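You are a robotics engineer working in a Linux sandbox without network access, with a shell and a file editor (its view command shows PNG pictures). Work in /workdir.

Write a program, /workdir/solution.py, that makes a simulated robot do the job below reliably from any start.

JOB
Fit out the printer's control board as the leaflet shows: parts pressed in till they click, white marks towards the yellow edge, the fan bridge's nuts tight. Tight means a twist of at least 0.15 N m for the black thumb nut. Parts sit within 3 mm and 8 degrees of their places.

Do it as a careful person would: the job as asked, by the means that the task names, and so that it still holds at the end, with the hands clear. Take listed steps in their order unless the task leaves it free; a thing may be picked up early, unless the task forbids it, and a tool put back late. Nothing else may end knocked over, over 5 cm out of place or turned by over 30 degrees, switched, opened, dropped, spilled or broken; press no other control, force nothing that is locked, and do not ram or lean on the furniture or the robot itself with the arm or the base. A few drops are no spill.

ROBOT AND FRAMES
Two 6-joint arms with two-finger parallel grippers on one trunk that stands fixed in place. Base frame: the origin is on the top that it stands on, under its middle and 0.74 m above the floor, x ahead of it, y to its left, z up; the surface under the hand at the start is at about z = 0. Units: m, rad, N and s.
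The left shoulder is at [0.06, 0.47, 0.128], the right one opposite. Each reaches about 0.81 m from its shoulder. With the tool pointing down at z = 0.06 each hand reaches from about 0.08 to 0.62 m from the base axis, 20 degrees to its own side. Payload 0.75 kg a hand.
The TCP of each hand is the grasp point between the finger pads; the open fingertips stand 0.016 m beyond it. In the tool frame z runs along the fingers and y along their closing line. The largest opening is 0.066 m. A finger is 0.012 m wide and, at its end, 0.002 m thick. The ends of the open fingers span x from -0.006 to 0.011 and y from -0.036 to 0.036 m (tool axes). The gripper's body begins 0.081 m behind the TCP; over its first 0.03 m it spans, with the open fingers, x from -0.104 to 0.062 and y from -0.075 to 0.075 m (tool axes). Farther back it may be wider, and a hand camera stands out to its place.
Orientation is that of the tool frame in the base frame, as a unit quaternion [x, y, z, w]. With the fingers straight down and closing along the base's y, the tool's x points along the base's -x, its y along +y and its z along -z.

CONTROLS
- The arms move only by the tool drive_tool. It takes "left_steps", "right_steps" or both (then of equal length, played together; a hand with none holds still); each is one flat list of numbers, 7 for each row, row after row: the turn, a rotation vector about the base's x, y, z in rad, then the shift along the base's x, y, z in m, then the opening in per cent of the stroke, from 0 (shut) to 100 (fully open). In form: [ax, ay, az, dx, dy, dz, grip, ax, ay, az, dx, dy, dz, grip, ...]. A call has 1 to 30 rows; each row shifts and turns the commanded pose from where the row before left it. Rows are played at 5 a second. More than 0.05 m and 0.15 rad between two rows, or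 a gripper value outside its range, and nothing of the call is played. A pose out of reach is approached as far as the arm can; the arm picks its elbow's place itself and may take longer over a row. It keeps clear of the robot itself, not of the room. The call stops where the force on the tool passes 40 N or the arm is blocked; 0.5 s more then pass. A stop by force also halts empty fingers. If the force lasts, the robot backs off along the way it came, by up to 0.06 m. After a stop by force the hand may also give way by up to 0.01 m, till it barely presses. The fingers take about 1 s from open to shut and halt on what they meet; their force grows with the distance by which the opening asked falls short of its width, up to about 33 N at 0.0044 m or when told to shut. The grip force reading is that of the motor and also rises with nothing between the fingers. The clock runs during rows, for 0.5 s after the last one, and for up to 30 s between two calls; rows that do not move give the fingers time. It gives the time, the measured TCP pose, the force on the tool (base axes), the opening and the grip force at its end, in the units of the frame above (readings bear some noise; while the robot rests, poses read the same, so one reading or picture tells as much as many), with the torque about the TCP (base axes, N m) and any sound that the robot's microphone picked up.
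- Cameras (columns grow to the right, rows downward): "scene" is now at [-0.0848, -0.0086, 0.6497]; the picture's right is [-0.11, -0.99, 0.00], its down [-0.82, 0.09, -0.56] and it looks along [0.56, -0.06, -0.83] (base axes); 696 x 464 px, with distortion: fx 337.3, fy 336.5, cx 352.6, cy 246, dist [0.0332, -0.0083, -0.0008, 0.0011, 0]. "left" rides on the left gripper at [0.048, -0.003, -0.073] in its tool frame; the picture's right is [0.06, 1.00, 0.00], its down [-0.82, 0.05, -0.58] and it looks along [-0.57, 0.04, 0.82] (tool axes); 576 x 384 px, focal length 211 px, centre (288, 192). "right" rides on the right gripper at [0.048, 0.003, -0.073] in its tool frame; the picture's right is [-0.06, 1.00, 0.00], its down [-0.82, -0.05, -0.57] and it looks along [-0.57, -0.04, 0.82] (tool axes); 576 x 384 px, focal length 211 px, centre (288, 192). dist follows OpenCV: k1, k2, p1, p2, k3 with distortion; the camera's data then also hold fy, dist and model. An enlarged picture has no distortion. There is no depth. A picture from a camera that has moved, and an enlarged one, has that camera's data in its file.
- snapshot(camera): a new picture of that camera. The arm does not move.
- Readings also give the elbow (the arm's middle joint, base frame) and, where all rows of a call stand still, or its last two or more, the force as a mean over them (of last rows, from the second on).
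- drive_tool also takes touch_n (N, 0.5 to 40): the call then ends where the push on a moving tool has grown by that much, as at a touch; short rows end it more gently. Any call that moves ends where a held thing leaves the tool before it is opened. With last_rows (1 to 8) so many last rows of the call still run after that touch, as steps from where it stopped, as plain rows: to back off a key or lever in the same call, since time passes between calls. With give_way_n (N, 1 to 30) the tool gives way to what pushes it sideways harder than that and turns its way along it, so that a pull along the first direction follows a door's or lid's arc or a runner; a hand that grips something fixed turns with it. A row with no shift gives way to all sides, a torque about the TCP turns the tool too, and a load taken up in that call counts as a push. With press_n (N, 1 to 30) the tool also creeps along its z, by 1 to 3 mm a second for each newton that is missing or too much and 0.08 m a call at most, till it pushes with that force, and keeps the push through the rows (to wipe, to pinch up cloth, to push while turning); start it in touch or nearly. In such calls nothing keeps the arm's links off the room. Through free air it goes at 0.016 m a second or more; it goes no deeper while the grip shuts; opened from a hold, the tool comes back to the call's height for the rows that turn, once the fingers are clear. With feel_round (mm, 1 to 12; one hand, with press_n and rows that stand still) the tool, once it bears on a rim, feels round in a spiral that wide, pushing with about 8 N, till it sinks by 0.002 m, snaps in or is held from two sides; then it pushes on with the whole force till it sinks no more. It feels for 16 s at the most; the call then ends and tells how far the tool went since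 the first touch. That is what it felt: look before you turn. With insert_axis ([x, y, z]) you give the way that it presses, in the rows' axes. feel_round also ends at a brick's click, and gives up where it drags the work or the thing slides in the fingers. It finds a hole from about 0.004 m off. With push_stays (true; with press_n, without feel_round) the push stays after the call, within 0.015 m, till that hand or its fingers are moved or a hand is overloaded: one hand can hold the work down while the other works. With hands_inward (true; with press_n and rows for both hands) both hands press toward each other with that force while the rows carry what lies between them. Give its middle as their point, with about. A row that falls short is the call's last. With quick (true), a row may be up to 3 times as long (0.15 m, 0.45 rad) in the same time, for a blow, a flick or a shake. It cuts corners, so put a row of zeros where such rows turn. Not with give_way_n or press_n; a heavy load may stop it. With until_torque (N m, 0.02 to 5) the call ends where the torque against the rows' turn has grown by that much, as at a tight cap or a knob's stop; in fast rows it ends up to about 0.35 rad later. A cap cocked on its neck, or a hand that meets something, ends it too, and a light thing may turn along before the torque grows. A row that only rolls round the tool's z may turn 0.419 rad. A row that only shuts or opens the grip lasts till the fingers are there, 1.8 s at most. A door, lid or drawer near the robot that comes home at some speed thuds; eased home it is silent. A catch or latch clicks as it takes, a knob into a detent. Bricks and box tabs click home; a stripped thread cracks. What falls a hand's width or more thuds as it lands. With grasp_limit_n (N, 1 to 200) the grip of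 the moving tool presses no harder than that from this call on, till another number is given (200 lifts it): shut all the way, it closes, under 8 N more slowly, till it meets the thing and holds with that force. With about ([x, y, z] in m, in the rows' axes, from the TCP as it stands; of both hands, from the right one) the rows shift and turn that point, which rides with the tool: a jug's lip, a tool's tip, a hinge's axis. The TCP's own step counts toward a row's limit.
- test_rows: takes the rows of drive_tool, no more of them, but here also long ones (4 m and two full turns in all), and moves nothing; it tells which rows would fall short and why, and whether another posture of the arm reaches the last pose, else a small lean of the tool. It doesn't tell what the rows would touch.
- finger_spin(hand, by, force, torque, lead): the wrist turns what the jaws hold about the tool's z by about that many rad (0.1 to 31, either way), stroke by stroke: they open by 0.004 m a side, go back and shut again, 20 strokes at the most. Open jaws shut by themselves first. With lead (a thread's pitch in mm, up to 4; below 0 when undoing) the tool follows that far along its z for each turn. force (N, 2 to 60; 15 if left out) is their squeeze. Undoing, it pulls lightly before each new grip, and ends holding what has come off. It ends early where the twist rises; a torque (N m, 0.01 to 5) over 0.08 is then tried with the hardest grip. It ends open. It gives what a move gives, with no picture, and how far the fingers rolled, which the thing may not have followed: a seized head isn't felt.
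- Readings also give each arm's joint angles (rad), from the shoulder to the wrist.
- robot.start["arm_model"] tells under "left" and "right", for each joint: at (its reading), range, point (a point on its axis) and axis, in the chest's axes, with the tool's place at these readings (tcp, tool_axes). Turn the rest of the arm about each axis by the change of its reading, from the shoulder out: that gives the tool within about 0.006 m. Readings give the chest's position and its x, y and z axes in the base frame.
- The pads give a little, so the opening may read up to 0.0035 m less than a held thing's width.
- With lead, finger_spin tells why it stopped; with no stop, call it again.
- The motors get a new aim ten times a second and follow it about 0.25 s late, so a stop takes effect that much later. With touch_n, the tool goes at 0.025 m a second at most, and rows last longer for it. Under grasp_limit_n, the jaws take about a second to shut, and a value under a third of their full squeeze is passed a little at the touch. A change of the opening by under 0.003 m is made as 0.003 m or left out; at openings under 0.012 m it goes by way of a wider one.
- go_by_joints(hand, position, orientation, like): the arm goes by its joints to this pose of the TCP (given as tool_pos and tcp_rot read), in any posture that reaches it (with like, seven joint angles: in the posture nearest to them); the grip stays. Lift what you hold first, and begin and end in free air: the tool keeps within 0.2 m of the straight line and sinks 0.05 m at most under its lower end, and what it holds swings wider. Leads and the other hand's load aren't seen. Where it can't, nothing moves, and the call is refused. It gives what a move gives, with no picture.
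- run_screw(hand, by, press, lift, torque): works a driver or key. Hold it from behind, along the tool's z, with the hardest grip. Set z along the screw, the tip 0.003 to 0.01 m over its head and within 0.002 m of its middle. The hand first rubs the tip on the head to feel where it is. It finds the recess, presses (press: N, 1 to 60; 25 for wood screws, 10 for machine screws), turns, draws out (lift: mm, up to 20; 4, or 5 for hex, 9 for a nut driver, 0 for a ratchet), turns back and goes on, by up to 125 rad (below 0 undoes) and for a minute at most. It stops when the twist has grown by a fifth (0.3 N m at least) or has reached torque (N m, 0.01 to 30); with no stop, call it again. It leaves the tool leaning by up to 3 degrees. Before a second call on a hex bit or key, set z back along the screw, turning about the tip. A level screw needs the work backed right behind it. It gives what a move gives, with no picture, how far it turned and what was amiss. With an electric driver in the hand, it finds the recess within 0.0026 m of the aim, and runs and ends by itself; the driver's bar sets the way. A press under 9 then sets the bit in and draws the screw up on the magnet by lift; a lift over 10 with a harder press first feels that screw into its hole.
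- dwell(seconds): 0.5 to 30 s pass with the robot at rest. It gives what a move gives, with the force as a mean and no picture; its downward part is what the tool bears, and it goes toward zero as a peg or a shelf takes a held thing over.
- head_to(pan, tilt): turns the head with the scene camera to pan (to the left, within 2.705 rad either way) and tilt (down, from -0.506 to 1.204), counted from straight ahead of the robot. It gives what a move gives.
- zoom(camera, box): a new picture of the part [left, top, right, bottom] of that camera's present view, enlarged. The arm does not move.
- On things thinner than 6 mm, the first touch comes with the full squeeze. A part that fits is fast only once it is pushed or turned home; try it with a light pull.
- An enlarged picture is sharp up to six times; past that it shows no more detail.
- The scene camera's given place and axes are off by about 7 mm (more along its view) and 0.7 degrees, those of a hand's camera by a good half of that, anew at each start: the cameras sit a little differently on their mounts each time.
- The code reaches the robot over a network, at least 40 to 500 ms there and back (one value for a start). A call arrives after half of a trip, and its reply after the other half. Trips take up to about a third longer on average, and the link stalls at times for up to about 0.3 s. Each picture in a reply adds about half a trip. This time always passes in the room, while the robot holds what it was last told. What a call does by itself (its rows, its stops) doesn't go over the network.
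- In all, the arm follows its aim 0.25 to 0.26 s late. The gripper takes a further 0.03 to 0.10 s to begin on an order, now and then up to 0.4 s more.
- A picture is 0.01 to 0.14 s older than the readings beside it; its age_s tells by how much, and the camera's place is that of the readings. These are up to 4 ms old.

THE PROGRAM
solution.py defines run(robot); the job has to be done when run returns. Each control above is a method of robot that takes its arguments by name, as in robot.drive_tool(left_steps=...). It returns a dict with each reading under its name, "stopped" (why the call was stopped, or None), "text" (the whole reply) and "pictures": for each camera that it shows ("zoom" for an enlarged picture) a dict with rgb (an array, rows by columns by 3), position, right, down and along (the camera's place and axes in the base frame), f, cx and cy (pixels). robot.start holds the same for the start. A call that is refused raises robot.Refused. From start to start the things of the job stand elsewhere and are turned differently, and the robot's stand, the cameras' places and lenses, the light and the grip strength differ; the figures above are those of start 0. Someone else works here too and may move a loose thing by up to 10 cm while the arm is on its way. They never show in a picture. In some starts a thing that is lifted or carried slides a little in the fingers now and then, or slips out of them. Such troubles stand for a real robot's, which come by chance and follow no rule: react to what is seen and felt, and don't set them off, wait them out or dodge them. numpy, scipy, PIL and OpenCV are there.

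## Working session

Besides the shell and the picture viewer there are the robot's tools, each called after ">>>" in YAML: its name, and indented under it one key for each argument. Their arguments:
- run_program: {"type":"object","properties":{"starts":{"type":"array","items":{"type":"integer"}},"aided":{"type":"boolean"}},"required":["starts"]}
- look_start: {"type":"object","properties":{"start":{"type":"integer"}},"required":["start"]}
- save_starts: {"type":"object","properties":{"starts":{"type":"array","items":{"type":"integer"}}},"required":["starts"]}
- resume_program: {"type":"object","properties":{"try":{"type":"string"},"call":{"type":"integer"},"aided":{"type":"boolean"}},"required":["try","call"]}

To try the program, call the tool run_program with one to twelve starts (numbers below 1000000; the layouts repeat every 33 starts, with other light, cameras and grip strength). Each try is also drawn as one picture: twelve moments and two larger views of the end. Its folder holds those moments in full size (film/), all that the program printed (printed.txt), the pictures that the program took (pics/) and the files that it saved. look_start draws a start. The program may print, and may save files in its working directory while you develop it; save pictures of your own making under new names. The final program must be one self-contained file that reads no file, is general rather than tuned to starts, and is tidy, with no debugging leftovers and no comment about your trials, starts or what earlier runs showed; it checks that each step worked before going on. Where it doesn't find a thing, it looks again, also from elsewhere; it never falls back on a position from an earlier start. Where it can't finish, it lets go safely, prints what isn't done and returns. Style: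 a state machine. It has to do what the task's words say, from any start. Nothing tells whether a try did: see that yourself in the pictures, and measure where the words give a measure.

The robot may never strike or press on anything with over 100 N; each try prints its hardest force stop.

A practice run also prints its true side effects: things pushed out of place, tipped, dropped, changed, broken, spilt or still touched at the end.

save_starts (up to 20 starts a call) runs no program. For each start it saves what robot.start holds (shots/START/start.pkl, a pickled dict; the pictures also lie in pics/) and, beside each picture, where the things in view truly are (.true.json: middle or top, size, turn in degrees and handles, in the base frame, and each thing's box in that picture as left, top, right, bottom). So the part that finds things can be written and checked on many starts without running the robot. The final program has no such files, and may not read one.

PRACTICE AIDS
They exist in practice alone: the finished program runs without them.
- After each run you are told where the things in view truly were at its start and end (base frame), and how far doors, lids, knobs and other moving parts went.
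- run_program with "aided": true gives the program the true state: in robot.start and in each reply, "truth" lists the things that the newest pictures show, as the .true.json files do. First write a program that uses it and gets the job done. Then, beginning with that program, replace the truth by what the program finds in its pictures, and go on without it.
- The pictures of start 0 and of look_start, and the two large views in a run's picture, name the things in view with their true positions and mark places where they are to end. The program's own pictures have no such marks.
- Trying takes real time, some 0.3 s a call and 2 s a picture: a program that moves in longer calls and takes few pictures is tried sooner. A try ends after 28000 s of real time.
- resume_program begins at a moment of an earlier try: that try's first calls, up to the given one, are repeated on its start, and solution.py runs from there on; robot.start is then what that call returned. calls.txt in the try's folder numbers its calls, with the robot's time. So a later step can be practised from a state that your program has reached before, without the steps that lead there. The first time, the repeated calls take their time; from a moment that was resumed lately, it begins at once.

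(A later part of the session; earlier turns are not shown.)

>>> run_program:
  starts: [0]
  aided: true

```text
start 0: the program ran to its end; ended at 6 s after 11 calls; force stops 0; side effects: none; picture: runs/005_start0/film.png
truly, at the start (base frame, m): fan bridge middle [0.385, 0.245, 0.016], turned -90.0 degrees; blue driver module middle [0.255, 0.2, 0.016], turned -123.0 degrees; blue driver module middle [0.261, 0.388, 0.012], turned 67.0 degrees; gold driver module middle [0.259, 0.14, 0.016], turned -19.0 degrees; gold driver module middle [0.334, 0.378, 0.012], turned 90.0 degrees; red driver module middle [0.333, 0.262, 0.016], turned 0.0 degrees; processor module middle [0.265, 0.274, 0.015], turned 78.0 degrees; wireless module middle [0.446, 0.289, 0.009], turned 135.0 degrees; plug-in relay middle [0.082, 0.29, 0.008], turned -135.0 degrees; plug-in relay middle [0.082, 0.13, 0.008], turned 13.0 degrees; red fuse middle [0.152, -0.218, 0.011], turned 135.0 degrees; blue fuse middle [0.232, -0.191, 0.011], turned -176.0 degrees; yellow fuse middle [0.285, -0.245, 0.011], turned -3.0 degrees; green terminal block middle [0.316, -0.367, 0.015], turned -116.0 degrees; green terminal block middle [0.155, -0.313, 0.015], turned -96.0 degrees; orange terminal block middle [0.091, -0.132, 0.007], turned 165.0 degrees
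truly, at the end (base frame, m): fan bridge middle [0.385, 0.245, 0.016], turned -90.0 degrees; blue driver module middle [0.255, 0.2, 0.016], turned -123.0 degrees; blue driver module middle [0.261, 0.388, 0.012], turned 67.0 degrees; gold driver module middle [0.259, 0.14, 0.016], turned -19.0 degrees; gold driver module middle [0.334, 0.378, 0.012], turned 90.0 degrees; red driver module middle [0.333, 0.262, 0.016], turned 0.0 degrees; processor module middle [0.265, 0.274, 0.015], turned 78.0 degrees; wireless module middle [0.446, 0.289, 0.009], turned 135.0 degrees; plug-in relay middle [0.082, 0.29, 0.008], turned -135.0 degrees; plug-in relay middle [0.082, 0.13, 0.008], turned 13.0 degrees; red fuse middle [0.152, -0.218, 0.011], turned 135.0 degrees; blue fuse middle [0.232, -0.191, 0.011], turned -176.0 degrees; yellow fuse middle [0.285, -0.245, 0.011], turned -3.0 degrees; green terminal block middle [0.316, -0.367, 0.015], turned -116.0 degrees; green terminal block middle [0.155, -0.313, 0.015], turned -96.0 degrees; orange terminal block middle [0.091, -0.132, 0.007], turned 165.0 degrees
 the tool's z of", 'chest position', 'chest axes', 'head pan, tilt', 'truth', 'pictures']) dict_keys([])
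taken
{'position': array([-0.0848, -0.0086,  0.6497]), 'right': array([-0.1135, -0.9935,  0.    ]), 'down': array([-0.8228,  0.094 , -0.5606]), 'along': array([ 0.5569, -0.0636, -0.8281]), 'f': 1010.2, 'cx': 489.5, 'cy': 566.9, 'age_s': 0.021, 'rgb': (460, 696, 3)}
{'position': array([-0.0848, -0.0086,  0.6497]), 'right': array([-0.1135, -0.9935,  0.    ]), 'down': array([-0.8228,  0.094 , -0.5606]), 'along': array([ 0.5569, -0.0636, -0.8281]), 'f': 2035.0, 'cx': 884.4, 'cy': 1112.9, 'age_s': 0.053, 'rgb': (460, 696, 3)}
{'position': array([-0.0848, -0.0086,  0.6497]), 'right': array([-0.1135, -0.9935,  0.    ]), 'down': array([-0.8228,  0.094 , -0.5606]), 'along': array([ 0.5569, -0.0636, -0.8281]), 'f': 2032.7, 'cx': 375.8, 'cy': 1113.2, 'age_s': 0.027, 'rgb': (460, 696, 3)}
{'position': array([-0.0848, -0.0086,  0.6497]), 'right': array([-0.1135, -0.9935,  0.    ]), 'down': array([-0.8228,  0.094 , -0.5606]), 'along': array([ 0.5569, -0.0636, -0.8281]), 'f': 2017.0, 'cx': 821.8, 'cy': 751.5, 'age_s': 0.028, 'rgb': (460, 696, 3)}
{'position': array([-0.0848, -0.0086,  0.6497]), 'right': array([-0.1135, -0.9935,  0.    ]), 'down': array([-0.8228,  0.094 , -0.5606]), 'along': array([ 0.5569, -0.0636, -0.8281]), 'f': 2021.5, 'cx': 375.6, 'cy': 753.0, 'age_s': 0.03, 'rgb': (460, 696, 3)}
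{'position': array([-0.0848, -0.0086,  0.6497]), 'right': array([-0.1135, -0.9935,  0.    ]), 'down': array([-0.8228,  0.094 , -0.5606]), 'along': array([ 0.5569, -0.0636, -0.8281]), 'f': 2010.3, 'cx': 494.3, 'cy': 185.0, 'age_s': 0.041, 'rgb': (460, 696, 3)}
{'position': array([-0.0848, -0.0086,  0.6497]), 'right': array([-0.1135, -0.9935,  0.    ]), 'down': array([-0.8228,  0.094 , -0.5606]), 'along': array([ 0.5569, -0.0636, -0.8281]), 'f': 2012.6, 'cx': -217.7, 'cy': 35.8, 'age_s': 0.022, 'rgb': (460, 696, 3)}
{'position': array([-0.0848, -0.0086,  0.6497]), 'right': array([-0.1135, -0.9935,  0.    ]), 'down': array([-0.8228,  0.094 , -0.5606]), 'along': array([ 0.5569, -0.0636, -0.8281]), 'f': 2012.6, 'cx': 1146.4, 'cy': 184.7, 'age_s': 0.023, 'rgb': (460, 696, 3)}
{'position': array([-0.0848, -0.0086,  0.6497]), 'right': array([-0.1135, -0.9935,  0.    ]), 'down': array([-0.8228,  0.094 , -0.5606]), 'along': array([ 0.5569, -0.0636, -0.8281]), 'f': 2012.6, 'cx': -217.7, 'cy': 334.1, 'age_s': 0.054, 'rgb': (460, 696, 3)}
5.97 times; it has an f, cx and cy of its own
```

```bash
cd /workdir && ls -R runs/005_start0 && head -c 3500 runs/005_start0/printed.txt; cat runs/005_start0/calls.txt
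```

```text
runs/005_start0:
calls.txt
film
film.png
pics
printed.txt
solution.py

runs/005_start0/film:
00_0s.png
01_0s.png
02_0s.png
03_2s.png
04_2s.png
05_2s.png
06_2s.png
07_2s.png
08_2s.png
09_6s.png
10_6s.png
11_6s.png

runs/005_start0/pics:
000_left.json
000_left.png
000_right.json
000_right.png
000_scene.json
000_scene.png
002_scene.json
002_scene.png
003_zoom.json
003_zoom.png
004_zoom.json
004_zoom.png
005_zoom.json
005_zoom.png
006_zoom.json
006_zoom.png
007_zoom.json
007_zoom.png
008_zoom.json
008_zoom.png
009_zoom.json
009_zoom.png
010_zoom.json
010_zoom.png
011_zoom.json
011_zoom.png
['Refused', 'start']
clock: 1.5
left_tool_pos: [0.3147, 0.3936, 0.2801]
left_tcp_rot: [0.001, 1.0, 0.002, -0.008]
left_wrist_force: [1.5, -0.6, -1.4]
left_torque: [-0.03, -0.11, 0.03]
left_opening: 0.066
left_finger_force: 0.1
left_joint angles: [0.29, -0.284, 0.0, 1.698, 0.0, 1.745, 0.288]
left_elbow: [0.034, 0.478, 0.433]
right_tool_pos: [0.3471, -0.2473, 0.2825]
right_tcp_rot: [-0.001, 1.0, -0.005, -0.007]
right_wrist_force: [3.7, 3.0, 2.6]
right_torque: [0.05, -0.1, -0.01]
right_opening: 0.066
right_finger_force: 0.0
right_joint angles: [0.658, 0.042, 0.0, 1.337, 0.002, 1.78, 0.656]
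right_elbow: [0.1172, -0.4259, 0.4249]
left joints allow a turn about the tool's z of: [3.316, -2.618]
right joints allow a turn about the tool's z of: [2.269, -3.665]
chest position: [-0.0, 0.0002, 0.1279]
chest axes: [[1.0, 0.0, 0.0], [0.0, 1.0, 0.0], [0.0, 0.0, 1.0]]
head pan, tilt: [-0.113, 0.976]
dict_keys(['stopped', 'text', 'clock', 'left_tool_pos', 'left_tcp_rot', 'left_wrist_force', 'left_torque', 'left_opening', 'left_finger_force', 'left_joint angles', 'left_elbow', 'right_tool_pos', 'right_tcp_rot', 'right_wrist_force', 'right_torque', 'right_opening', 'right_finger_force', 'right_joint angles', 'right_elbow', "left joints allow a turn about the tool's z of", "right joints allow a turn about the tool's z of", 'chest position', 'chest axes', 'head pan, tilt', 'truth', 'pictures']) dict_keys([])
taken
{'position': array([-0.0848, -0.0086,  0.6497]), 'right': array([-0.1135, -0.9935,  0.    ]), 'down': array([-0.8228,  0.094 , -0.5606]), 'along': array([ 0.5569, -0.0636, -0.8281]), 'f': 1010.2, 'cx': 489.5, 'cy': 566.9, 'age_s': 0.021, 'rgb': (460, 696, 3)}
{'position': array([-0.0848, -0.0086,  0.6497]), 'right': array([-0.1135, -0.9935,  0.    ]), 'down': array([-0.8228,  0.094 , -0.5606]), 'along': array([ 0.5569, -0.0636, -0.8281]), 'f': 2035.0, 'cx': 884.4, 'cy': 1112.9, 'age_s': 0.053, 'rgb': (460, 696, 3)}
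{'position': array([-0.0848, -0.0086,  0.6497]), 'right': array([-0.1135, -0.9935,  0.    ]), 'down': array([-0.8228,  0.094 , -0.5606]), 'along': array([ 0.5569, -0.0636, -0.8281]), 'f': 2032.7, 'cx': 375.8, 'cy': 1113.2, 'age_s': 0.027, 'rgb': (460, 696, 3)}
{'position': array([-0.0848, -0.0086,  0.6497]), 'right': array([-0.1135, -0.9935,  0.    ]), 'down': array([-0.8228,  0.094 , -0.5606]), 'along': array([ 0.5569, -0.0636, -0.8281]), 'f': 2017.0, 'cx': 821.8, 'cy': 751.5, 'age_s': 0.028, 'rgb': (460, 696, 3)}
{'position': array([-0.0848, -0.0086,  0.6497]), 'right': array([-0.1135, -0.9935,  0.    ]), 'down': array([-0.8228,  0.094 , -0.5606]), 'along': array([ 0.5569, -0.0636, -0.8281]), 'f': 2021.5, 'cx': 375.6, 'cy': 753.0, 'age_s': 0.03, 'rgb': (460, 696, 3)}
{'position': array([-0.0848, -0.0086,  0.6497]), 'right': array([-0.1135, -0.9935,  0.    ]), 'down': array([-0.8228,  0.094 , -0.5606]), 'along': array([ 0.5569, -0.0636, -0.8281]), 'f': 2010.3, 'cx': 494.3, 'cy': 185.0, 'age_s': 0.041, 'rgb': (460, 696, 3)}
{'position': array([-0.0848, -0.0086,  0.6497]), 'right': array([-0.1135, -0.9935,  0.    ]), 'down': array([-0.8228,  0.094 , -0.5606]), 'along': array([ 0.5569, -0.0636, -0.8281]), 'f': 2012.6, 'cx': -217.7, 'cy': 35.8, 'age_s': 0.022, 'rgb': (460, 696, 3)}
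{'position': array([-0.0848, -0.0086,  0.6497]), 'right': array([-0.1135, -0.9935,  0.    ]), 'down': array([-0.8228,  0.094 , -0.5606]), 'along': array([ 0.5569, -0.0636, -0.8281]), 'f': 2012.6, 'cx': 1146.4, 'cy': 184.7, 'age_s': 0.023, 'rgb': (460, 696, 3)}
{1 1.5 s drive_tool
2 1.8 s snapshot
3 2.3 s zoom
4 2.7 s zoom
5 3.1 s zoom
6 3.6 s zoom
7 4.1 s zoom
8 4.5 s zoom
9 5.0 s zoom
10 5.4 s zoom
11 6.0 s zoom
```

View /workdir/runs/005_start0/pics/003_zoom.png

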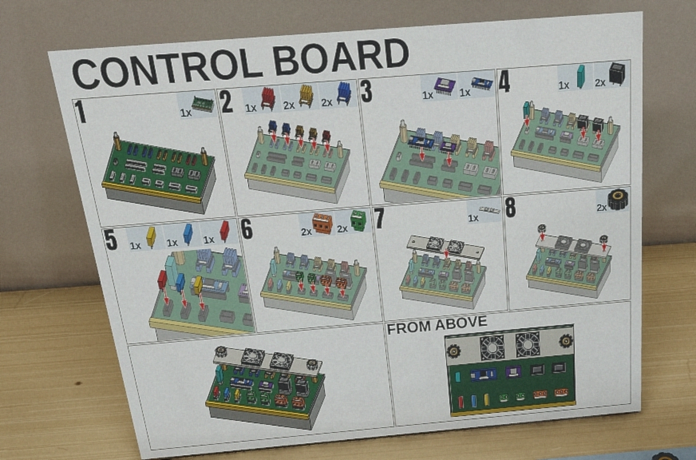

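```bash
cd /workdir && python3 -c "
import cv2,numpy as np
p='runs/005_start0/pics/%03d_zoom.png'
i=[cv2.imread(p%k) for k in range(4,12)]
cv2.imwrite('v/a.png',np.vstack([np.hstack(i[:2]),np.hstack(i[2:4])]))
cv2.imwrite('v/b.png',np.vstack([np.hstack(i[4:6]),np.hstack(i[6:8])]))
"
```

```text
(no output)
```

View /workdir/v/a.png

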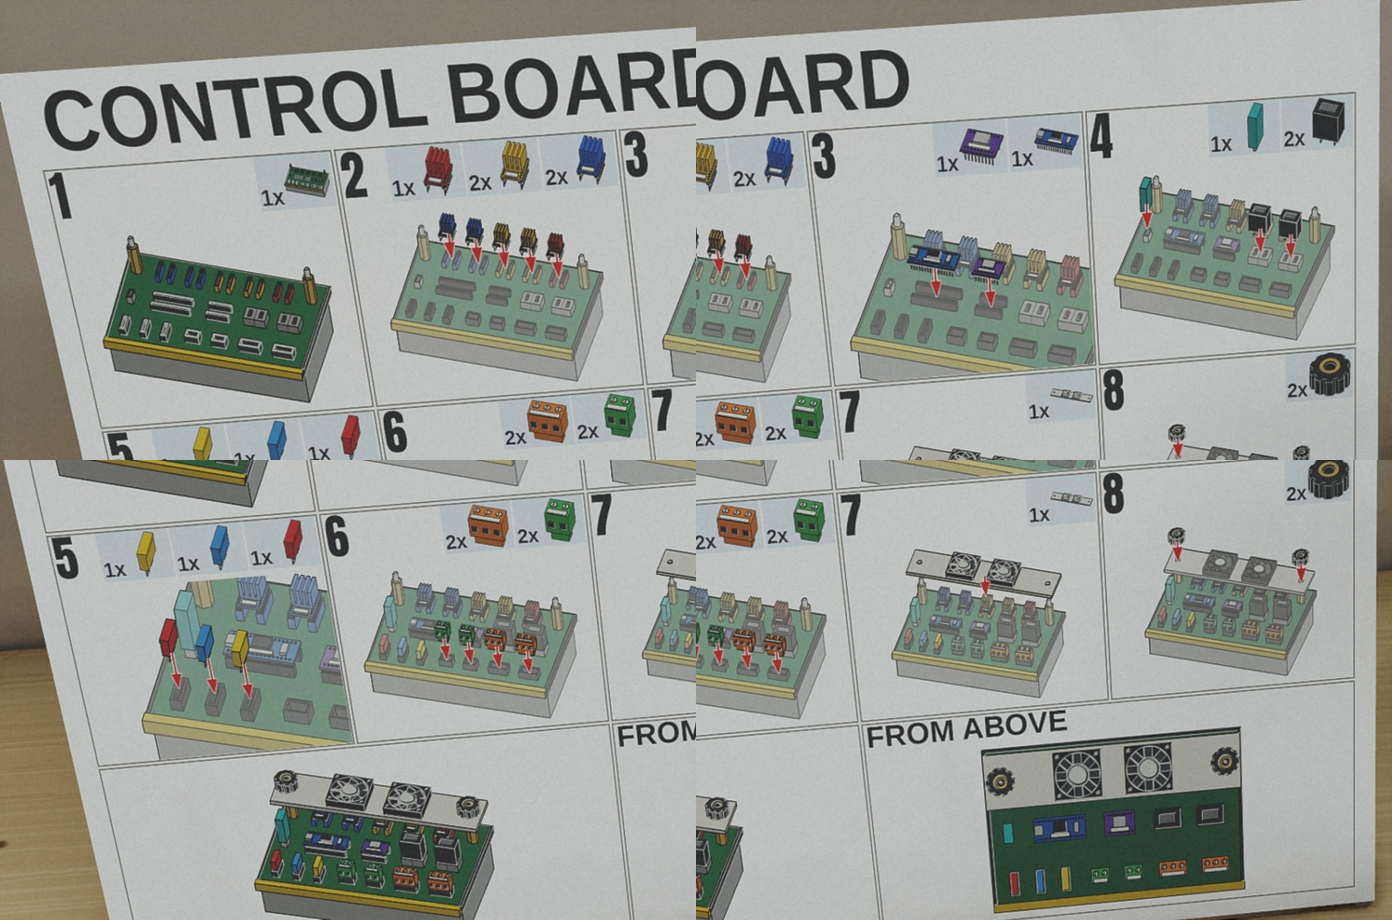

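View /workdir/v/b.png

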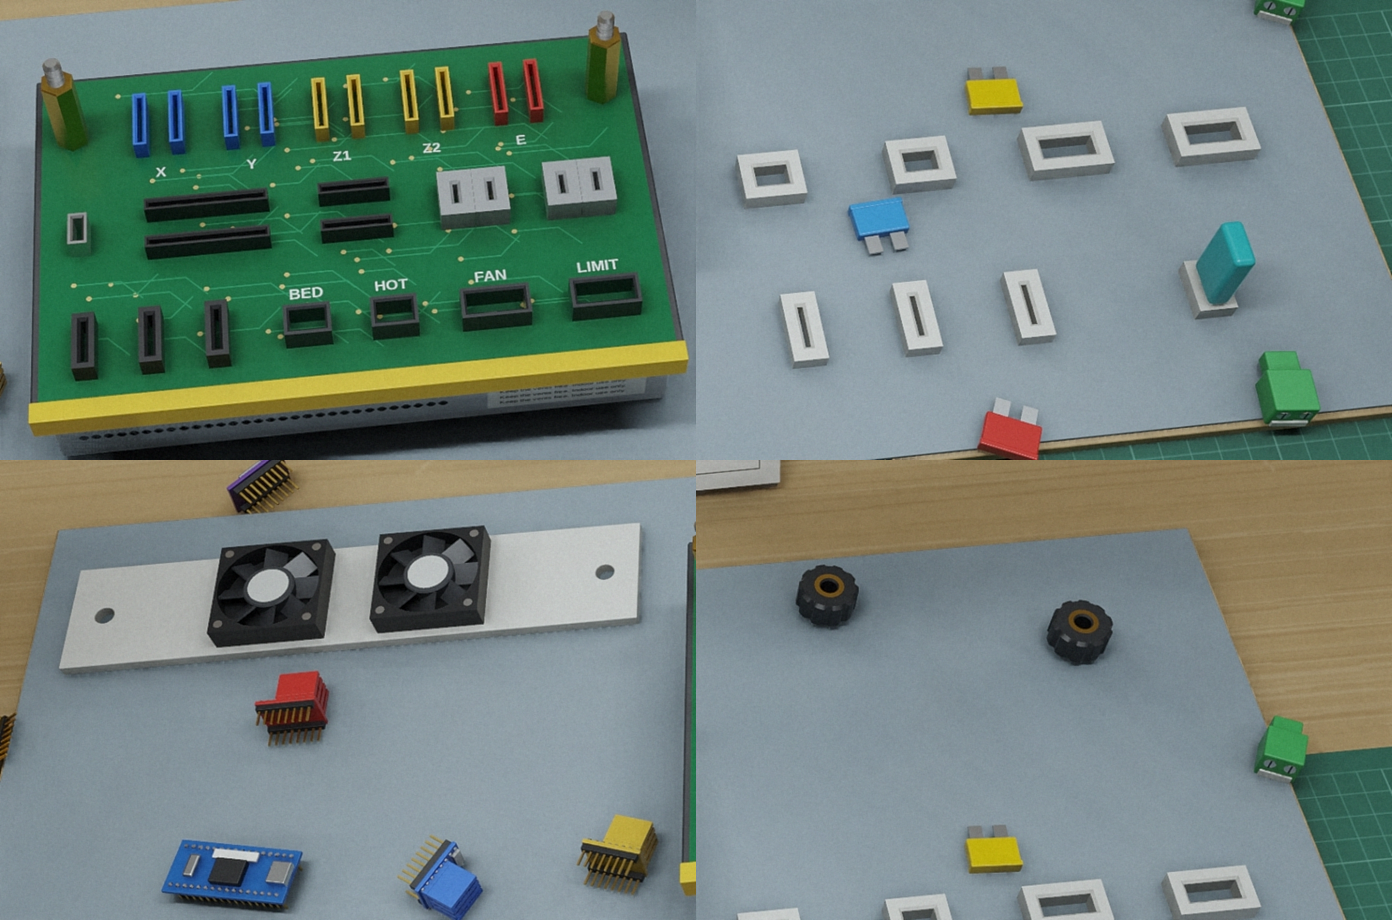

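```bash
cd /workdir && cat > solution.py <<'EOF'
import numpy as np, pickle, os, time, sys
from scipy.spatial.transform import Rotation as Rot
np.set_printoptions(precision=4, suppress=True, linewidth=160)
def run(robot):
    print(os.getcwd(), os.path.exists('/workdir/v'), os.cpu_count(), sys.version)
    t0=time.time()
    def show(tag,r,h='right'):
        print(tag, '%.1f'%r['clock'], '%.1f'%(time.time()-t0), np.array(r[h+'_tool_pos'])*1000, r[h+'_tcp_rot'], r[h+'_wrist_force'], r[h+'_joint angles'], r['stopped'])
    r=robot.start
    show('s',r)
    r = robot.drive_tool(right_steps=[0,0,0,-0.01,0.01,-0.03,100]*4)
    show('down',r)
    for k in range(3):
        r=robot.drive_tool(right_steps=[0,0,0,0,0,0,100]); show('zero',r)
    r=robot.dwell(seconds=2); show('dwell',r); print(r['text'])
    for ax in range(3):
        for sg in (1,-1):
            for k in range(8):
                d=[0,0,0]; d[ax]=sg*0.001
                r=robot.drive_tool(right_steps=[0,0,0]+d+[100]); show('ax%d %d'%(ax,sg),r)
    r=robot.test_rows(right_steps=[0,0,0,0.6,0,0,100]); print(r)
    r=robot.snapshot(camera='right'); print(time.time()-t0, r.keys(), {k:v for k,v in r['pictures']['right'].items() if k!='rgb'})
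    r=robot.zoom(camera='right',box=[192,128,384,256]); print(time.time()-t0, r.keys())
    r=robot.drive_tool(right_steps=[0,0,0,0,0,0,0]); show('shut',r); print(r['text'])
    r=robot.snapshot(camera='right')
    r=robot.zoom(camera='right',box=[192,128,384,256]); print(time.time()-t0, r.keys())
    r=robot.head_to(pan=0,tilt=0.9); print(r['text'], r['pictures'].keys())
EOF
```

```text
(no output)
```

>>> run_program:
  starts: [0]

```text
start 0: the program ran to its end; ended at 62 s after 60 calls; force stops 0; side effects: none; picture: runs/006_start0/film.png
truly, at the start (base frame, m): fan bridge middle [0.385, 0.245, 0.016], turned -90.0 degrees; blue driver module middle [0.255, 0.2, 0.016], turned -123.0 degrees; blue driver module middle [0.261, 0.388, 0.012], turned 67.0 degrees; gold driver module middle [0.259, 0.14, 0.016], turned -19.0 degrees; gold driver module middle [0.334, 0.378, 0.012], turned 90.0 degrees; red driver module middle [0.333, 0.262, 0.016], turned 0.0 degrees; processor module middle [0.265, 0.274, 0.015], turned 78.0 degrees; wireless module middle [0.446, 0.289, 0.009], turned 135.0 degrees; plug-in relay middle [0.082, 0.29, 0.008], turned -135.0 degrees; plug-in relay middle [0.082, 0.13, 0.008], turned 13.0 degrees; red fuse middle [0.152, -0.218, 0.011], turned 135.0 degrees; blue fuse middle [0.232, -0.191, 0.011], turned -176.0 degrees; yellow fuse middle [0.285, -0.245, 0.011], turned -3.0 degrees; green terminal block middle [0.316, -0.367, 0.015], turned -116.0 degrees; green terminal block middle [0.155, -0.313, 0.015], turned -96.0 degrees; orange terminal block middle [0.091, -0.132, 0.007], turned 165.0 degrees
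truly, at the end (base frame, m): fan bridge middle [0.385, 0.245, 0.016], turned -90.0 degrees; blue driver module middle [0.255, 0.2, 0.016], turned -123.0 degrees; blue driver module middle [0.261, 0.388, 0.012], turned 67.0 degrees; gold driver module middle [0.259, 0.14, 0.016], turned -19.0 degrees; gold driver module middle [0.334, 0.378, 0.012], turned 90.0 degrees; red driver module middle [0.333, 0.262, 0.016], turned 0.0 degrees; processor module middle [0.265, 0.274, 0.015], turned 78.0 degrees; wireless module middle [0.446, 0.289, 0.009], turned 135.0 degrees; plug-in relay middle [0.082, 0.29, 0.008], turned -135.0 degrees; plug-in relay middle [0.082, 0.13, 0.008], turned 13.0 degrees; red fuse middle [0.152, -0.218, 0.011], turned 135.0 degrees; blue fuse middle [0.232, -0.191, 0.011], turned -176.0 degrees; yellow fuse middle [0.285, -0.245, 0.011], turned -3.0 degrees; green terminal block middle [0.316, -0.367, 0.015], turned -116.0 degrees; green terminal block middle [0.155, -0.313, 0.015], turned -96.0 degrees; orange terminal block middle [0.091, -0.132, 0.007], turned 165.0 degrees
t pose from here)', 'right hand would fall short': 'row 1 (row 1: the arm is stretched; short by 0.477 m and 0.0 rad; no clear posture reaches the last pose from here)', 'pictures': {}}
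39.846784353256226 dict_keys(['stopped', 'text', 'taken', 'pictures']) {'position': array([ 0.2571, -0.0274,  0.1921]), 'right': array([ 0.057 ,  0.9981, -0.0243]), 'down': array([ 0.825 , -0.0334,  0.5641]), 'along': array([ 0.5623, -0.0522, -0.8253]), 'f': 211.2, 'cx': 288.0, 'cy': 192.0, 'age_s': 0.045}
40.43991708755493 dict_keys(['stopped', 'text', '3.00 times; it has an f, cx and cy of its own', 'pictures'])
shut 59.1 41.7 [304.2 -32.1 117.2] [-0.003, 1.0, -0.012, -0.006] [1.4, 2.6, 0.7] [1.063, 0.555, 0.0, 1.133, -0.002, 1.482, 1.058] None
clock: 59.1
left_tool_pos: [0.3144, 0.2755, 0.2441]
left_tcp_rot: [0.002, 1.0, 0.004, -0.004]
left_wrist_force: [-0.4, -0.1, -0.1]
left_mean force: [-0.26, -0.01, -0.07]
left_torque: [-0.01, -0.01, -0.02]
left_opening: 0.066
left_finger_force: 0.0
left_joint angles: [0.653, -0.122, 0.0, 1.658, 0.0, 1.616, 0.649]
left_elbow: [0.0779, 0.456, 0.433]
right_tool_pos: [0.3042, -0.0321, 0.1172]
right_tcp_rot: [-0.003, 1.0, -0.012, -0.006]
right_wrist_force: [1.4, 2.6, 0.7]
right_mean force: [2.1, 3.94, 0.47]
right_torque: [0.03, -0.04, -0.01]
right_opening: 0.0
right_finger_force: 26.2
right_joint angles: [1.063, 0.555, 0.0, 1.133, -0.002, 1.482, 1.058]
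right_elbow: [0.1619, -0.288, 0.3521]
right joints allow a turn about the tool's z of: [1.92, -4.014]
chest position: [-0.0, 0.0002, 0.1279]
chest axes: [[1.0, 0.0, 0.0], [0.0, 1.0, 0.0], [0.0, 0.0, 1.0]]
head pan, tilt: [-0.113, 0.976]
43.18888854980469 dict_keys(['stopped', 'text', '3.00 times; it has an f, cx and cy of its own', 'pictures'])
clock: 61.4
left_tool_pos: [0.3144, 0.2755, 0.2441]
left_tcp_rot: [0.002, 1.0, 0.004, -0.004]
left_wrist_force: [-0.7, 0.1, 0.1]
left_torque: [0.0, 0.03, 0.02]
left_opening: 0.066
left_finger_force: 0.1
left_joint angles: [0.653, -0.122, 0.0, 1.658, 0.0, 1.616, 0.649]
left_elbow: [0.0779, 0.456, 0.433]
right_tool_pos: [0.3042, -0.0322, 0.1173]
right_tcp_rot: [-0.003, 1.0, -0.012, -0.006]
right_wrist_force: [1.5, 2.5, -0.1]
right_torque: [-0.03, 0.01, -0.01]
right_opening: 0.0
right_finger_force: 26.4
right_joint angles: [1.063, 0.555, 0.0, 1.133, 0.0, 1.482, 1.058]
right_elbow: [0.1612, -0.288, 0.3522]
chest position: [-0.0, 0.0002, 0.1279]
chest axes: [[1.0, 0.0, 0.0], [0.0, 1.0, 0.0], [0.0, 0.0, 1.0]]
head pan, tilt: [-0.002, 0.899] dict_keys([])
```

```bash
cd /workdir; head -56 runs/006_start0/printed.txt | cut -c1-170; ls runs/006_start0/pics; python3 -c "
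import cv2,numpy as np,glob
f=sorted(glob.glob('runs/006_start0/pics/0[1-9]*.png'))
i=[cv2.imread(k) for k in f]; print([x.shape for x in i])
i=[cv2.resize(x,(696,464)) for x in i]
cv2.imwrite('v/a.png',np.vstack([np.hstack(i[:2]),np.hstack(i[2:4])]))
"
```

```text
/workdir/runs/006_start0 True 2 3.13.15 (main, Aug  5 2026, 12:25:43) [GCC 15.3.0]
s 0.0 0.0 [345.7 -70.5 241.3] [-0.003, 1.0, -0.007, -0.005] [-0.7, 0.1, 0.6] [0.949, 0.552, 0.0, 0.717, 0.0, 1.89, 0.944] None
down 1.5 1.0 [304.2 -32.8 126.8] [-0.003, 1.0, -0.004, -0.002] [0.7, 1.1, 1.9] [1.061, 0.534, 0.0, 1.133, 0.0, 1.484, 1.054] None
zero 2.5 1.6 [304.  -33.1 125.2] [-0.002, 1.0, -0.005, -0.003] [1.1, 1.5, 2.3] [1.061, 0.536, 0.0, 1.138, 0.0, 1.48, 1.056] None
zero 3.5 2.2 [303.9 -33.2 124.9] [-0.002, 1.0, -0.005, -0.003] [0.5, 0.9, 2.0] [1.061, 0.536, 0.0, 1.138, 0.0, 1.48, 1.056] None
zero 4.5 2.8 [303.9 -33.3 124.6] [-0.002, 1.0, -0.005, -0.003] [-0.1, 1.1, 1.5] [1.061, 0.536, 0.0, 1.14, 0.0, 1.48, 1.056] None
dwell 7.4 4.3 [303.6 -33.4 124.3] [-0.003, 1.0, -0.006, -0.004] [-0.2, 0.3, 0.9] [1.061, 0.536, 0.0, 1.141, 0.0, 1.478, 1.056] None
clock: 7.4
left_tool_pos: [0.3142, 0.2754, 0.2439]
left_tcp_rot: [0.002, 1.0, 0.003, -0.004]
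left_wrist_force: [-0.4, -1.0, 0.4]
left_mean force: [0.47, -0.46, 0.52]
left_torque: [-0.01, 0.04, 0.04]
left_opening: 0.066
left_finger_force: 0.1
left_joint angles: [0.653, -0.122, 0.0, 1.656, 0.0, 1.618, 0.649]
left_elbow: [0.0779, 0.456, 0.433]
right_tool_pos: [0.3036, -0.0334, 0.1243]
right_tcp_rot: [-0.003, 1.0, -0.006, -0.004]
right_wrist_force: [-0.2, 0.3, 0.9]
right_mean force: [0.43, 0.76, 1.35]
right_torque: [-0.11, 0.05, 0.01]
right_opening: 0.066
right_finger_force: 0.1
right_joint angles: [1.061, 0.536, 0.0, 1.141, 0.0, 1.478, 1.056]
right_elbow: [0.16, -0.2911, 0.356]
chest position: [-0.0, 0.0002, 0.1279]
chest axes: [[1.0, 0.0, 0.0], [0.0, 1.0, 0.0], [0.0, 0.0, 1.0]]
head pan, tilt: [-0.113, 0.976]
ax0 1 8.4 5.3 [303.6 -33.4 124.2] [-0.003, 1.0, -0.006, -0.004] [-1.0, -2.3, 0.4] [1.061, 0.536, 0.0, 1.141, 0.0, 1.478, 1.056] None
ax0 1 9.4 6.0 [303.7 -33.6 123. ] [-0.003, 1.0, -0.008, -0.004] [-3.9, -5.7, -1.7] [1.061, 0.539, 0.0, 1.14, 0.0, 1.48, 1.054] None
ax0 1 10.4 6.6 [305.1 -33.5 123.1] [-0.003, 1.0, -0.008, -0.004] [-3.6, -5.7, -1.9] [1.059, 0.543, 0.0, 1.133, 0.0, 1.484, 1.052] None
ax0 1 11.4 7.2 [305.3 -32.8 123.3] [-0.003, 1.0, -0.008, -0.004] [-3.4, -5.9, -1.3] [1.059, 0.545, 0.0, 1.129, 0.0, 1.485, 1.052] None
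ax0 1 12.4 7.9 [306.4 -33.3 123. ] [-0.003, 1.0, -0.008, -0.004] [-2.3, -5.6, -1.1] [1.056, 0.546, 0.0, 1.127, 0.0, 1.485, 1.051] None
ax0 1 13.5 8.9 [308.  -33.7 123.2] [-0.003, 1.0, -0.008, -0.004] [-3.7, -6.0, -0.7] [1.054, 0.546, 0.0, 1.126, 0.0, 1.487, 1.049] None
ax0 1 14.5 9.5 [309.  -32.9 123.3] [-0.003, 1.0, -0.008, -0.004] [-3.6, -5.6, -1.7] [1.052, 0.552, 0.0, 1.117, 0.0, 1.491, 1.047] None
ax0 1 15.5 10.0 [310.2 -33.6 123.6] [-0.003, 1.0, -0.008, -0.004] [-3.7, -5.5, -0.7] [1.051, 0.552, 0.0, 1.115, 0.0, 1.492, 1.044] None
ax0 -1 16.5 10.7 [310.4 -33.6 123.6] [-0.003, 1.0, -0.007, -0.004] [-0.9, -2.1, -0.4] [1.051, 0.552, 0.0, 1.115, 0.0, 1.492, 1.044] None
ax0 -1 17.5 11.3 [310.4 -33.6 123.6] [-0.003, 1.0, -0.007, -0.004] [-0.4, -0.6, -0.1] [1.051, 0.552, 0.0, 1.115, 0.0, 1.492, 1.044] None
ax0 -1 18.5 12.3 [310.4 -33.6 123.5] [-0.002, 1.0, -0.008, -0.004] [0.5, 1.1, 1.5] [1.051, 0.552, 0.0, 1.115, 0.0, 1.492, 1.045] None
ax0 -1 19.6 12.9 [309.6 -33.2 123.2] [-0.002, 1.0, -0.008, -0.004] [0.9, 2.2, 1.4] [1.052, 0.552, 0.0, 1.115, 0.0, 1.492, 1.047] None
ax0 -1 20.6 13.6 [308.5 -32.5 123.3] [-0.002, 1.0, -0.008, -0.004] [1.6, 2.7, 1.3] [1.054, 0.552, 0.0, 1.117, 0.0, 1.491, 1.049] None
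ax0 -1 21.5 14.3 [307.6 -32.3 123. ] [-0.002, 1.0, -0.008, -0.004] [1.9, 2.9, 2.1] [1.056, 0.552, 0.0, 1.117, 0.0, 1.491, 1.051] None
ax0 -1 22.5 14.9 [306.7 -32.9 121.1] [-0.001, 1.0, -0.01, -0.005] [2.0, 3.9, 1.1] [1.056, 0.552, 0.0, 1.124, 0.002, 1.487, 1.052] None
ax0 -1 23.5 15.9 [306.6 -32.9 120.9] [-0.001, 1.0, -0.01, -0.005] [2.2, 3.6, 2.0] [1.058, 0.552, 0.0, 1.126, 0.002, 1.487, 1.052] None
ax1 1 24.5 16.5 [305.7 -32.5 120.7] [-0.001, 1.0, -0.01, -0.005] [2.4, 3.0, 1.0] [1.059, 0.552, 0.0, 1.126, 0.002, 1.487, 1.054] None
ax1 1 25.6 17.2 [305.4 -32.4 120.7] [-0.001, 1.0, -0.01, -0.005] [-0.3, -0.8, 0.3] [1.059, 0.552, 0.0, 1.126, 0.002, 1.487, 1.054] None
ax1 1 26.6 17.8 [305.1 -31.9 120.7] [-0.001, 1.0, -0.01, -0.005] [-1.8, -3.6, -1.3] [1.061, 0.552, 0.0, 1.126, 0.002, 1.487, 1.056] None
ax1 1 27.6 18.5 [304.4 -30.8 122. ] [-0.003, 1.0, -0.008, -0.004] [-2.8, -5.7, -2.3] [1.063, 0.552, 0.0, 1.121, 0.002, 1.489, 1.058] None
ax1 1 28.6 19.5 [304.5 -30.5 122.2] [-0.003, 1.0, -0.008, -0.004] [-2.4, -6.5, -1.2] [1.063, 0.552, 0.0, 1.119, 0.002, 1.489, 1.058] None
ax1 1 29.6 20.2 [305.3 -29.1 122.4] [-0.002, 1.0, -0.008, -0.004] [-3.7, -6.0, -1.0] [1.063, 0.559, 0.0, 1.11, 0.002, 1.492, 1.058] None
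ax1 1 30.6 20.8 [304.7 -27.9 122.3] [-0.003, 1.0, -0.008, -0.004] [-2.1, -5.7, -1.6] [1.065, 0.562, 0.0, 1.103, 0.002, 1.494, 1.059] None
ax1 1 31.6 21.5 [304.3 -27.4 122.2] [-0.002, 1.0, -0.008, -0.004] [-3.3, -5.5, -0.5] [1.066, 0.564, 0.0, 1.101, 0.002, 1.496, 1.061] None
ax1 -1 32.6 22.1 [304.3 -27.2 122.4] [-0.002, 1.0, -0.007, -0.004] [-2.0, -4.8, -0.5] [1.066, 0.564, 0.0, 1.1, 0.002, 1.496, 1.061] None
ax1 -1 33.6 23.2 [304.3 -27.1 122.4] [-0.003, 1.0, -0.007, -0.004] [-0.2, -1.3, -0.1] [1.066, 0.564, 0.0, 1.1, 0.002, 1.496, 1.061] None
ax1 -1 34.7 23.8 [304.3 -27.1 122.3] [-0.003, 1.0, -0.007, -0.004] [-0.5, 0.7, 0.9] [1.066, 0.564, 0.0, 1.1, 0.002, 1.496, 1.061] None
000_left.json
000_left.png
000_right.json
000_right.png
000_scene.json
000_scene.png
065_right.json
065_right.png
066_zoom.json
066_zoom.png
069_right.json
069_right.png
070_zoom.json
070_zoom.png
[(384, 576, 3), (384, 576, 3), (384, 576, 3), (384, 576, 3)]
```

View /workdir/v/a.png

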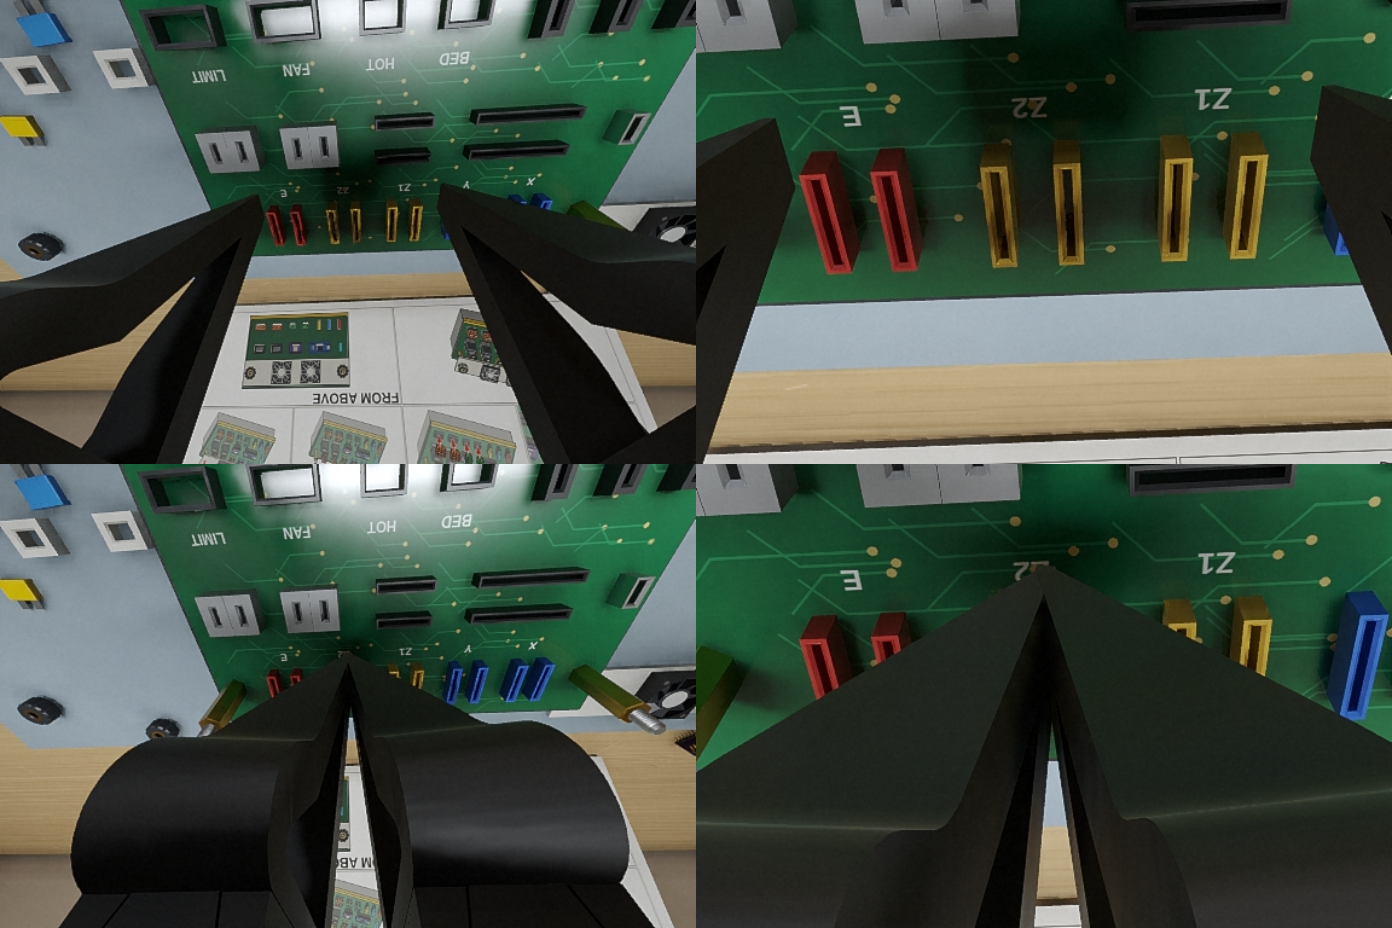

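```bash
mkdir -p /workdir/dev && cd /workdir && cat > dev/basic.py <<'EOF'
import numpy as np, pickle, time
from scipy.spatial.transform import Rotation as Rot
np.set_printoptions(precision=4, suppress=True, linewidth=160)
DOWN=np.array([[-1,0,0],[0,1,0],[0,0,-1.]])
def rz(a): return Rot.from_rotvec([0,0,a]).as_matrix()
def ry(a): return Rot.from_rotvec([0,a,0]).as_matrix()
def rx(a): return Rot.from_rotvec([a,0,0]).as_matrix()
class B:
    def __init__(s,robot):
        s.robot=robot; s.r=robot.start; s.log=[]
        s.cmd={h:s.pose(h) for h in('left','right')}; s.grip={'left':100,'right':100}
    def pose(s,h): return np.array(s.r[h+'_tool_pos']),Rot.from_quat(s.r[h+'_tcp_rot']).as_matrix()
    def go(s,h,p,R,grip=None,hold=1,step=0.035,**kw):
        if grip is not None: s.grip[h]=grip
        p0,R0=s.cmd[h]; d=np.array(p)-p0; w=Rot.from_matrix(R@R0.T).as_rotvec()
        n=int(max(1,np.ceil(np.linalg.norm(d)/step),np.ceil(np.linalg.norm(w)/0.13)))
        rows=[list(w/n)+list(d/n)+[s.grip[h]]]*n+[[0]*6+[s.grip[h]]]*hold
        for i in range(0,len(rows),30):
            s.r=s.robot.drive_tool(**{h+'_steps':[float(x) for r in rows[i:i+30] for x in r]},**kw)
            if s.r['stopped']: print('STOP',s.r['stopped']); s.cmd[h]=s.pose(h); return s.r
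        s.cmd[h]=(np.array(p),R)
        return s.r
    def pic(s,cam,box=None,tag=''):
        r=s.robot.snapshot(camera=cam) if box is None else s.robot.zoom(camera=cam,box=[int(round(x)) for x in box])
        p=r['pictures'][cam if box is None else 'zoom']
        s.log.append(dict(pic=p,cam=cam,tag=tag,box=box,r={k:v for k,v in s.r.items() if k not in('pictures','text')}))
        return p
    def save(s,n='log.pkl'): pickle.dump(s.log,open(n,'wb'))
    def view(s,h,pt,dist,R):
        cam=np.array([0.048,0,-0.073]); d=np.array([-0.57,0,0.82])
        return s.go(h,np.array(pt)-R@(cam+d*dist),R)
EOF
cat > solution.py <<'EOF'
import sys; sys.path.insert(0,'/workdir/dev')
from basic import *
def run(robot):
    b=B(robot)
    b.go('left',[0.25,0.4,0.25],DOWN)
    b.go('right',[0.25,-0.4,0.25],DOWN)
    b.pic('scene',tag='scene')
    b.pic('scene',[270,215,386,292],tag='board')
    for h,sg in (('right',-1),('left',1)):
        for (pt,dist,yaw,tilt) in [([0.3,0,0.045],0.2,0,0),([0.3,0,0.045],0.2,0,0.4),([0.3,0,0.045],0.2,-sg*0.8,0.3),([0.3,0,0.045],0.18,-sg*1.57,0.),([0.3,0,0.045],0.2,-sg*1.57,-0.4),([0.3,0,0.045],0.2,-sg*1.57,0.4),([0.3,0,0.045],0.2,-sg*2.5,0.2),([0.3,sg*0.04,0.045],0.17,0,-0.4),([0.27,sg*0.04,0.045],0.15,0,0.2),([0.3,sg*0.04,0.045],0.17,sg*0.8,0.2)]:
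            R=rz(yaw)@ry(tilt)@DOWN
            b.view(h,pt,dist,R); print(h,b.pose(h)[0],b.cmd[h][0],b.r[h+'_joint angles'])
            b.pic(h,tag='board')
            b.pic(h,[144,96,432,288],tag='board')
        b.go(h,[0.25,sg*0.4,0.25],DOWN)
    for h,name,pt in [('left','drv_blue',[0.255,0.2,0.016]),('left','drv_up',[0.261,0.388,0.012]),('left','drv_red',[0.333,0.262,0.016]),('left','proc',[0.265,0.274,0.015]),('left','wifi',[0.446,0.289,0.009]),('left','relay',[0.082,0.13,0.008]),('left','bridge',[0.385,0.245,0.016]),
                      ('right','fuse',[0.232,-0.191,0.011]),('right','green',[0.316,-0.367,0.015]),('right','orange',[0.091,-0.132,0.007])]:
        sg=1 if h=='left' else -1
        az=np.arctan2(pt[1]-sg*0.47,pt[0]-0.06)
        for yaw,tilt in ((-1.9,0.),(0,-0.2),(0,0.45),(1.9,0.)):
            R=rz(az+yaw)@ry(tilt)@DOWN
            if yaw==-1.9: b.view(h,pt,0.24,R)
            b.view(h,pt,0.155 if name!='bridge' else 0.18,R)
            w=72 if name!='bridge' else 200
            b.pic(h,[288-w,192-w/1.5,288+w,192+w/1.5],tag=name)
        b.view(h,pt,0.24,rz(az)@DOWN)
    b.save()
EOF
```

```text
(no output)
```

>>> run_program:
  starts: [0]

```text
start 0: the program ran to its end; ended at 300 s after 166 calls; force stops 0; side effects: none; picture: runs/007_start0/film.png
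truly, at the start (base frame, m): fan bridge middle [0.385, 0.245, 0.016], turned -90.0 degrees; blue driver module middle [0.255, 0.2, 0.016], turned -123.0 degrees; blue driver module middle [0.261, 0.388, 0.012], turned 67.0 degrees; gold driver module middle [0.259, 0.14, 0.016], turned -19.0 degrees; gold driver module middle [0.334, 0.378, 0.012], turned 90.0 degrees; red driver module middle [0.333, 0.262, 0.016], turned 0.0 degrees; processor module middle [0.265, 0.274, 0.015], turned 78.0 degrees; wireless module middle [0.446, 0.289, 0.009], turned 135.0 degrees; plug-in relay middle [0.082, 0.29, 0.008], turned -135.0 degrees; plug-in relay middle [0.082, 0.13, 0.008], turned 13.0 degrees; red fuse middle [0.152, -0.218, 0.011], turned 135.0 degrees; blue fuse middle [0.232, -0.191, 0.011], turned -176.0 degrees; yellow fuse middle [0.285, -0.245, 0.011], turned -3.0 degrees; green terminal block middle [0.316, -0.367, 0.015], turned -116.0 degrees; green terminal block middle [0.155, -0.313, 0.015], turned -96.0 degrees; orange terminal block middle [0.091, -0.132, 0.007], turned 165.0 degrees
truly, at the end (base frame, m): fan bridge middle [0.385, 0.245, 0.016], turned -90.0 degrees; blue driver module middle [0.255, 0.2, 0.016], turned -123.0 degrees; blue driver module middle [0.261, 0.388, 0.012], turned 67.0 degrees; gold driver module middle [0.259, 0.14, 0.016], turned -19.0 degrees; gold driver module middle [0.334, 0.378, 0.012], turned 90.0 degrees; red driver module middle [0.333, 0.262, 0.016], turned 0.0 degrees; processor module middle [0.265, 0.274, 0.015], turned 78.0 degrees; wireless module middle [0.446, 0.289, 0.009], turned 135.0 degrees; plug-in relay middle [0.082, 0.29, 0.008], turned -135.0 degrees; plug-in relay middle [0.082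, 0.13, 0.008], turned 13.0 degrees; red fuse middle [0.152, -0.218, 0.011], turned 134.0 degrees; blue fuse middle [0.232, -0.191, 0.011], turned -176.0 degrees; yellow fuse middle [0.285, -0.245, 0.011], turned -3.0 degrees; green terminal block middle [0.316, -0.367, 0.015], turned -116.0 degrees; orange terminal block middle [0.091, -0.132, 0.007], turned 165.0 degrees; orange terminal block middle [0.095, -0.218, 0.007], turned 126.0 degrees
right [ 0.232  -0.0046  0.1386] [0.234 0.    0.136] [1.218, 0.506, 0.0, 1.143, -0.005, 1.494, 1.22]
right [ 0.2731 -0.0032  0.1567] [0.2746 0.     0.1545] [1.016, 0.771, 0.0, 0.667, 0.353, 1.897, 1.105]
right [ 0.2763 -0.0276  0.1431] [ 0.2748 -0.0259  0.1514] [1.077, 0.796, 0.0, 0.653, 0.106, 2.005, 0.316]
right [ 0.299  -0.0573  0.1141] [ 0.3    -0.0546  0.1196] [1.038, 0.471, 0.0, 1.283, 0.017, 1.426, -0.529]
right [ 0.2949 -0.0899  0.1093] [ 0.2999 -0.0962  0.1031] [0.897, 0.169, 0.0, 1.819, 0.361, 0.869, -0.918]
right [ 0.2983 -0.0317  0.1542] [ 0.3    -0.0254  0.1545] [1.124, 0.918, 0.0, 0.389, -0.157, 2.169, -0.513]
right [ 0.3358 -0.0332  0.1364] [ 0.3373 -0.0279  0.1473] [1.065, 0.654, 0.0, 0.904, -0.152, 1.655, -1.438]
right [ 0.2284 -0.0464  0.0908] [ 0.2291 -0.04    0.0871] [1.377, 0.335, 0.0, 1.649, -0.487, 1.108, 1.581]
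right [ 0.2416 -0.0497  0.1023] [ 0.2432 -0.04    0.1015] [1.103, 0.433, 0.0, 1.393, 0.143, 1.384, 1.079]
right [ 0.2717 -0.0239  0.1191] [ 0.2758 -0.0151  0.1198] [1.07, 0.475, 0.0, 1.267, 0.147, 1.367, 1.84]
left [0.2347 0.0035 0.1328] [0.234 0.    0.136] [1.213, 0.52, 0.0, 1.14, -0.003, 1.491, 1.213]
left [0.276  0.0025 0.1518] [0.2746 0.     0.1545] [1.014, 0.792, 0.0, 0.644, 0.347, 1.908, 1.105]
left [0.2767 0.0269 0.1373] [0.2748 0.0259 0.1514] [1.08, 0.799, 0.0, 0.667, 0.096, 1.991, 0.311]
left [0.2994 0.056  0.1076] [0.3    0.0546 0.1196] [1.042, 0.48, 0.0, 1.292, 0.01, 1.407, -0.524]
left [0.2943 0.0954 0.098 ] [0.2999 0.0962 0.1031] [0.892, 0.183, 0.0, 1.834, 0.353, 0.867, -0.89]
left [0.2996 0.0291 0.1501] [0.3    0.0254 0.1545] [1.129, 0.937, 0.0, 0.365, -0.169, 2.169, -0.513]
left [0.3369 0.032  0.1294] [0.3373 0.0279 0.1473] [1.063, 0.66, 0.0, 0.916, -0.147, 1.632, -1.438]
left [0.2307 0.0444 0.0873] [0.2291 0.04   0.0871] [1.374, 0.351, 0.0, 1.635, -0.487, 1.11, 1.585]
left [0.2433 0.0463 0.0984] [0.2432 0.04   0.1015] [1.103, 0.457, 0.0, 1.367, 0.141, 1.398, 1.077]
left [0.2731 0.0226 0.1156] [0.2758 0.0151 0.1198] [1.068, 0.492, 0.0, 1.25, 0.145, 1.377, 1.841]
```

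```bash
cd /workdir && cat > dev/mont.py <<'EOF'
import sys,pickle,cv2,numpy as np
def mont(ims,cols,w=None):
    ims=[cv2.resize(i,(w,int(round(w*i.shape[0]/i.shape[1]))),interpolation=cv2.INTER_AREA) if w else i for i in ims]
    H=max(i.shape[0] for i in ims);W=max(i.shape[1] for i in ims)
    rows=(len(ims)+cols-1)//cols
    o=np.zeros((rows*H,cols*W,3),np.uint8)
    for k,i in enumerate(ims): o[k//cols*H:k//cols*H+i.shape[0],k%cols*W:k%cols*W+i.shape[1]]=i
    return o
def lab(i,t):
    i=np.ascontiguousarray(i); cv2.putText(i,str(t),(4,16),0,0.55,(0,0,0),3); cv2.putText(i,str(t),(4,16),0,0.55,(255,255,255),1); return i
if __name__=='__main__':
    L=pickle.load(open(sys.argv[1],'rb')); idx=eval(sys.argv[2])
    cv2.imwrite(sys.argv[5] if len(sys.argv)>5 else 'v/a.png',mont([lab(L[k]['pic']['rgb'][:,:,::-1].copy(),'%d %s'%(k,L[k]['tag'])) for k in idx],int(sys.argv[3]),int(sys.argv[4])))
EOF
python3 dev/mont.py runs/007_start0/log.pkl "range(42,54)" 4 480 v/a.png;  python3 dev/mont.py runs/007_start0/log.pkl "range(54,70)" 4 480 v/b.png; python3 dev/mont.py runs/007_start0/log.pkl "range(70,82)" 4 480 v/c.png
```

```text
(no output)
```

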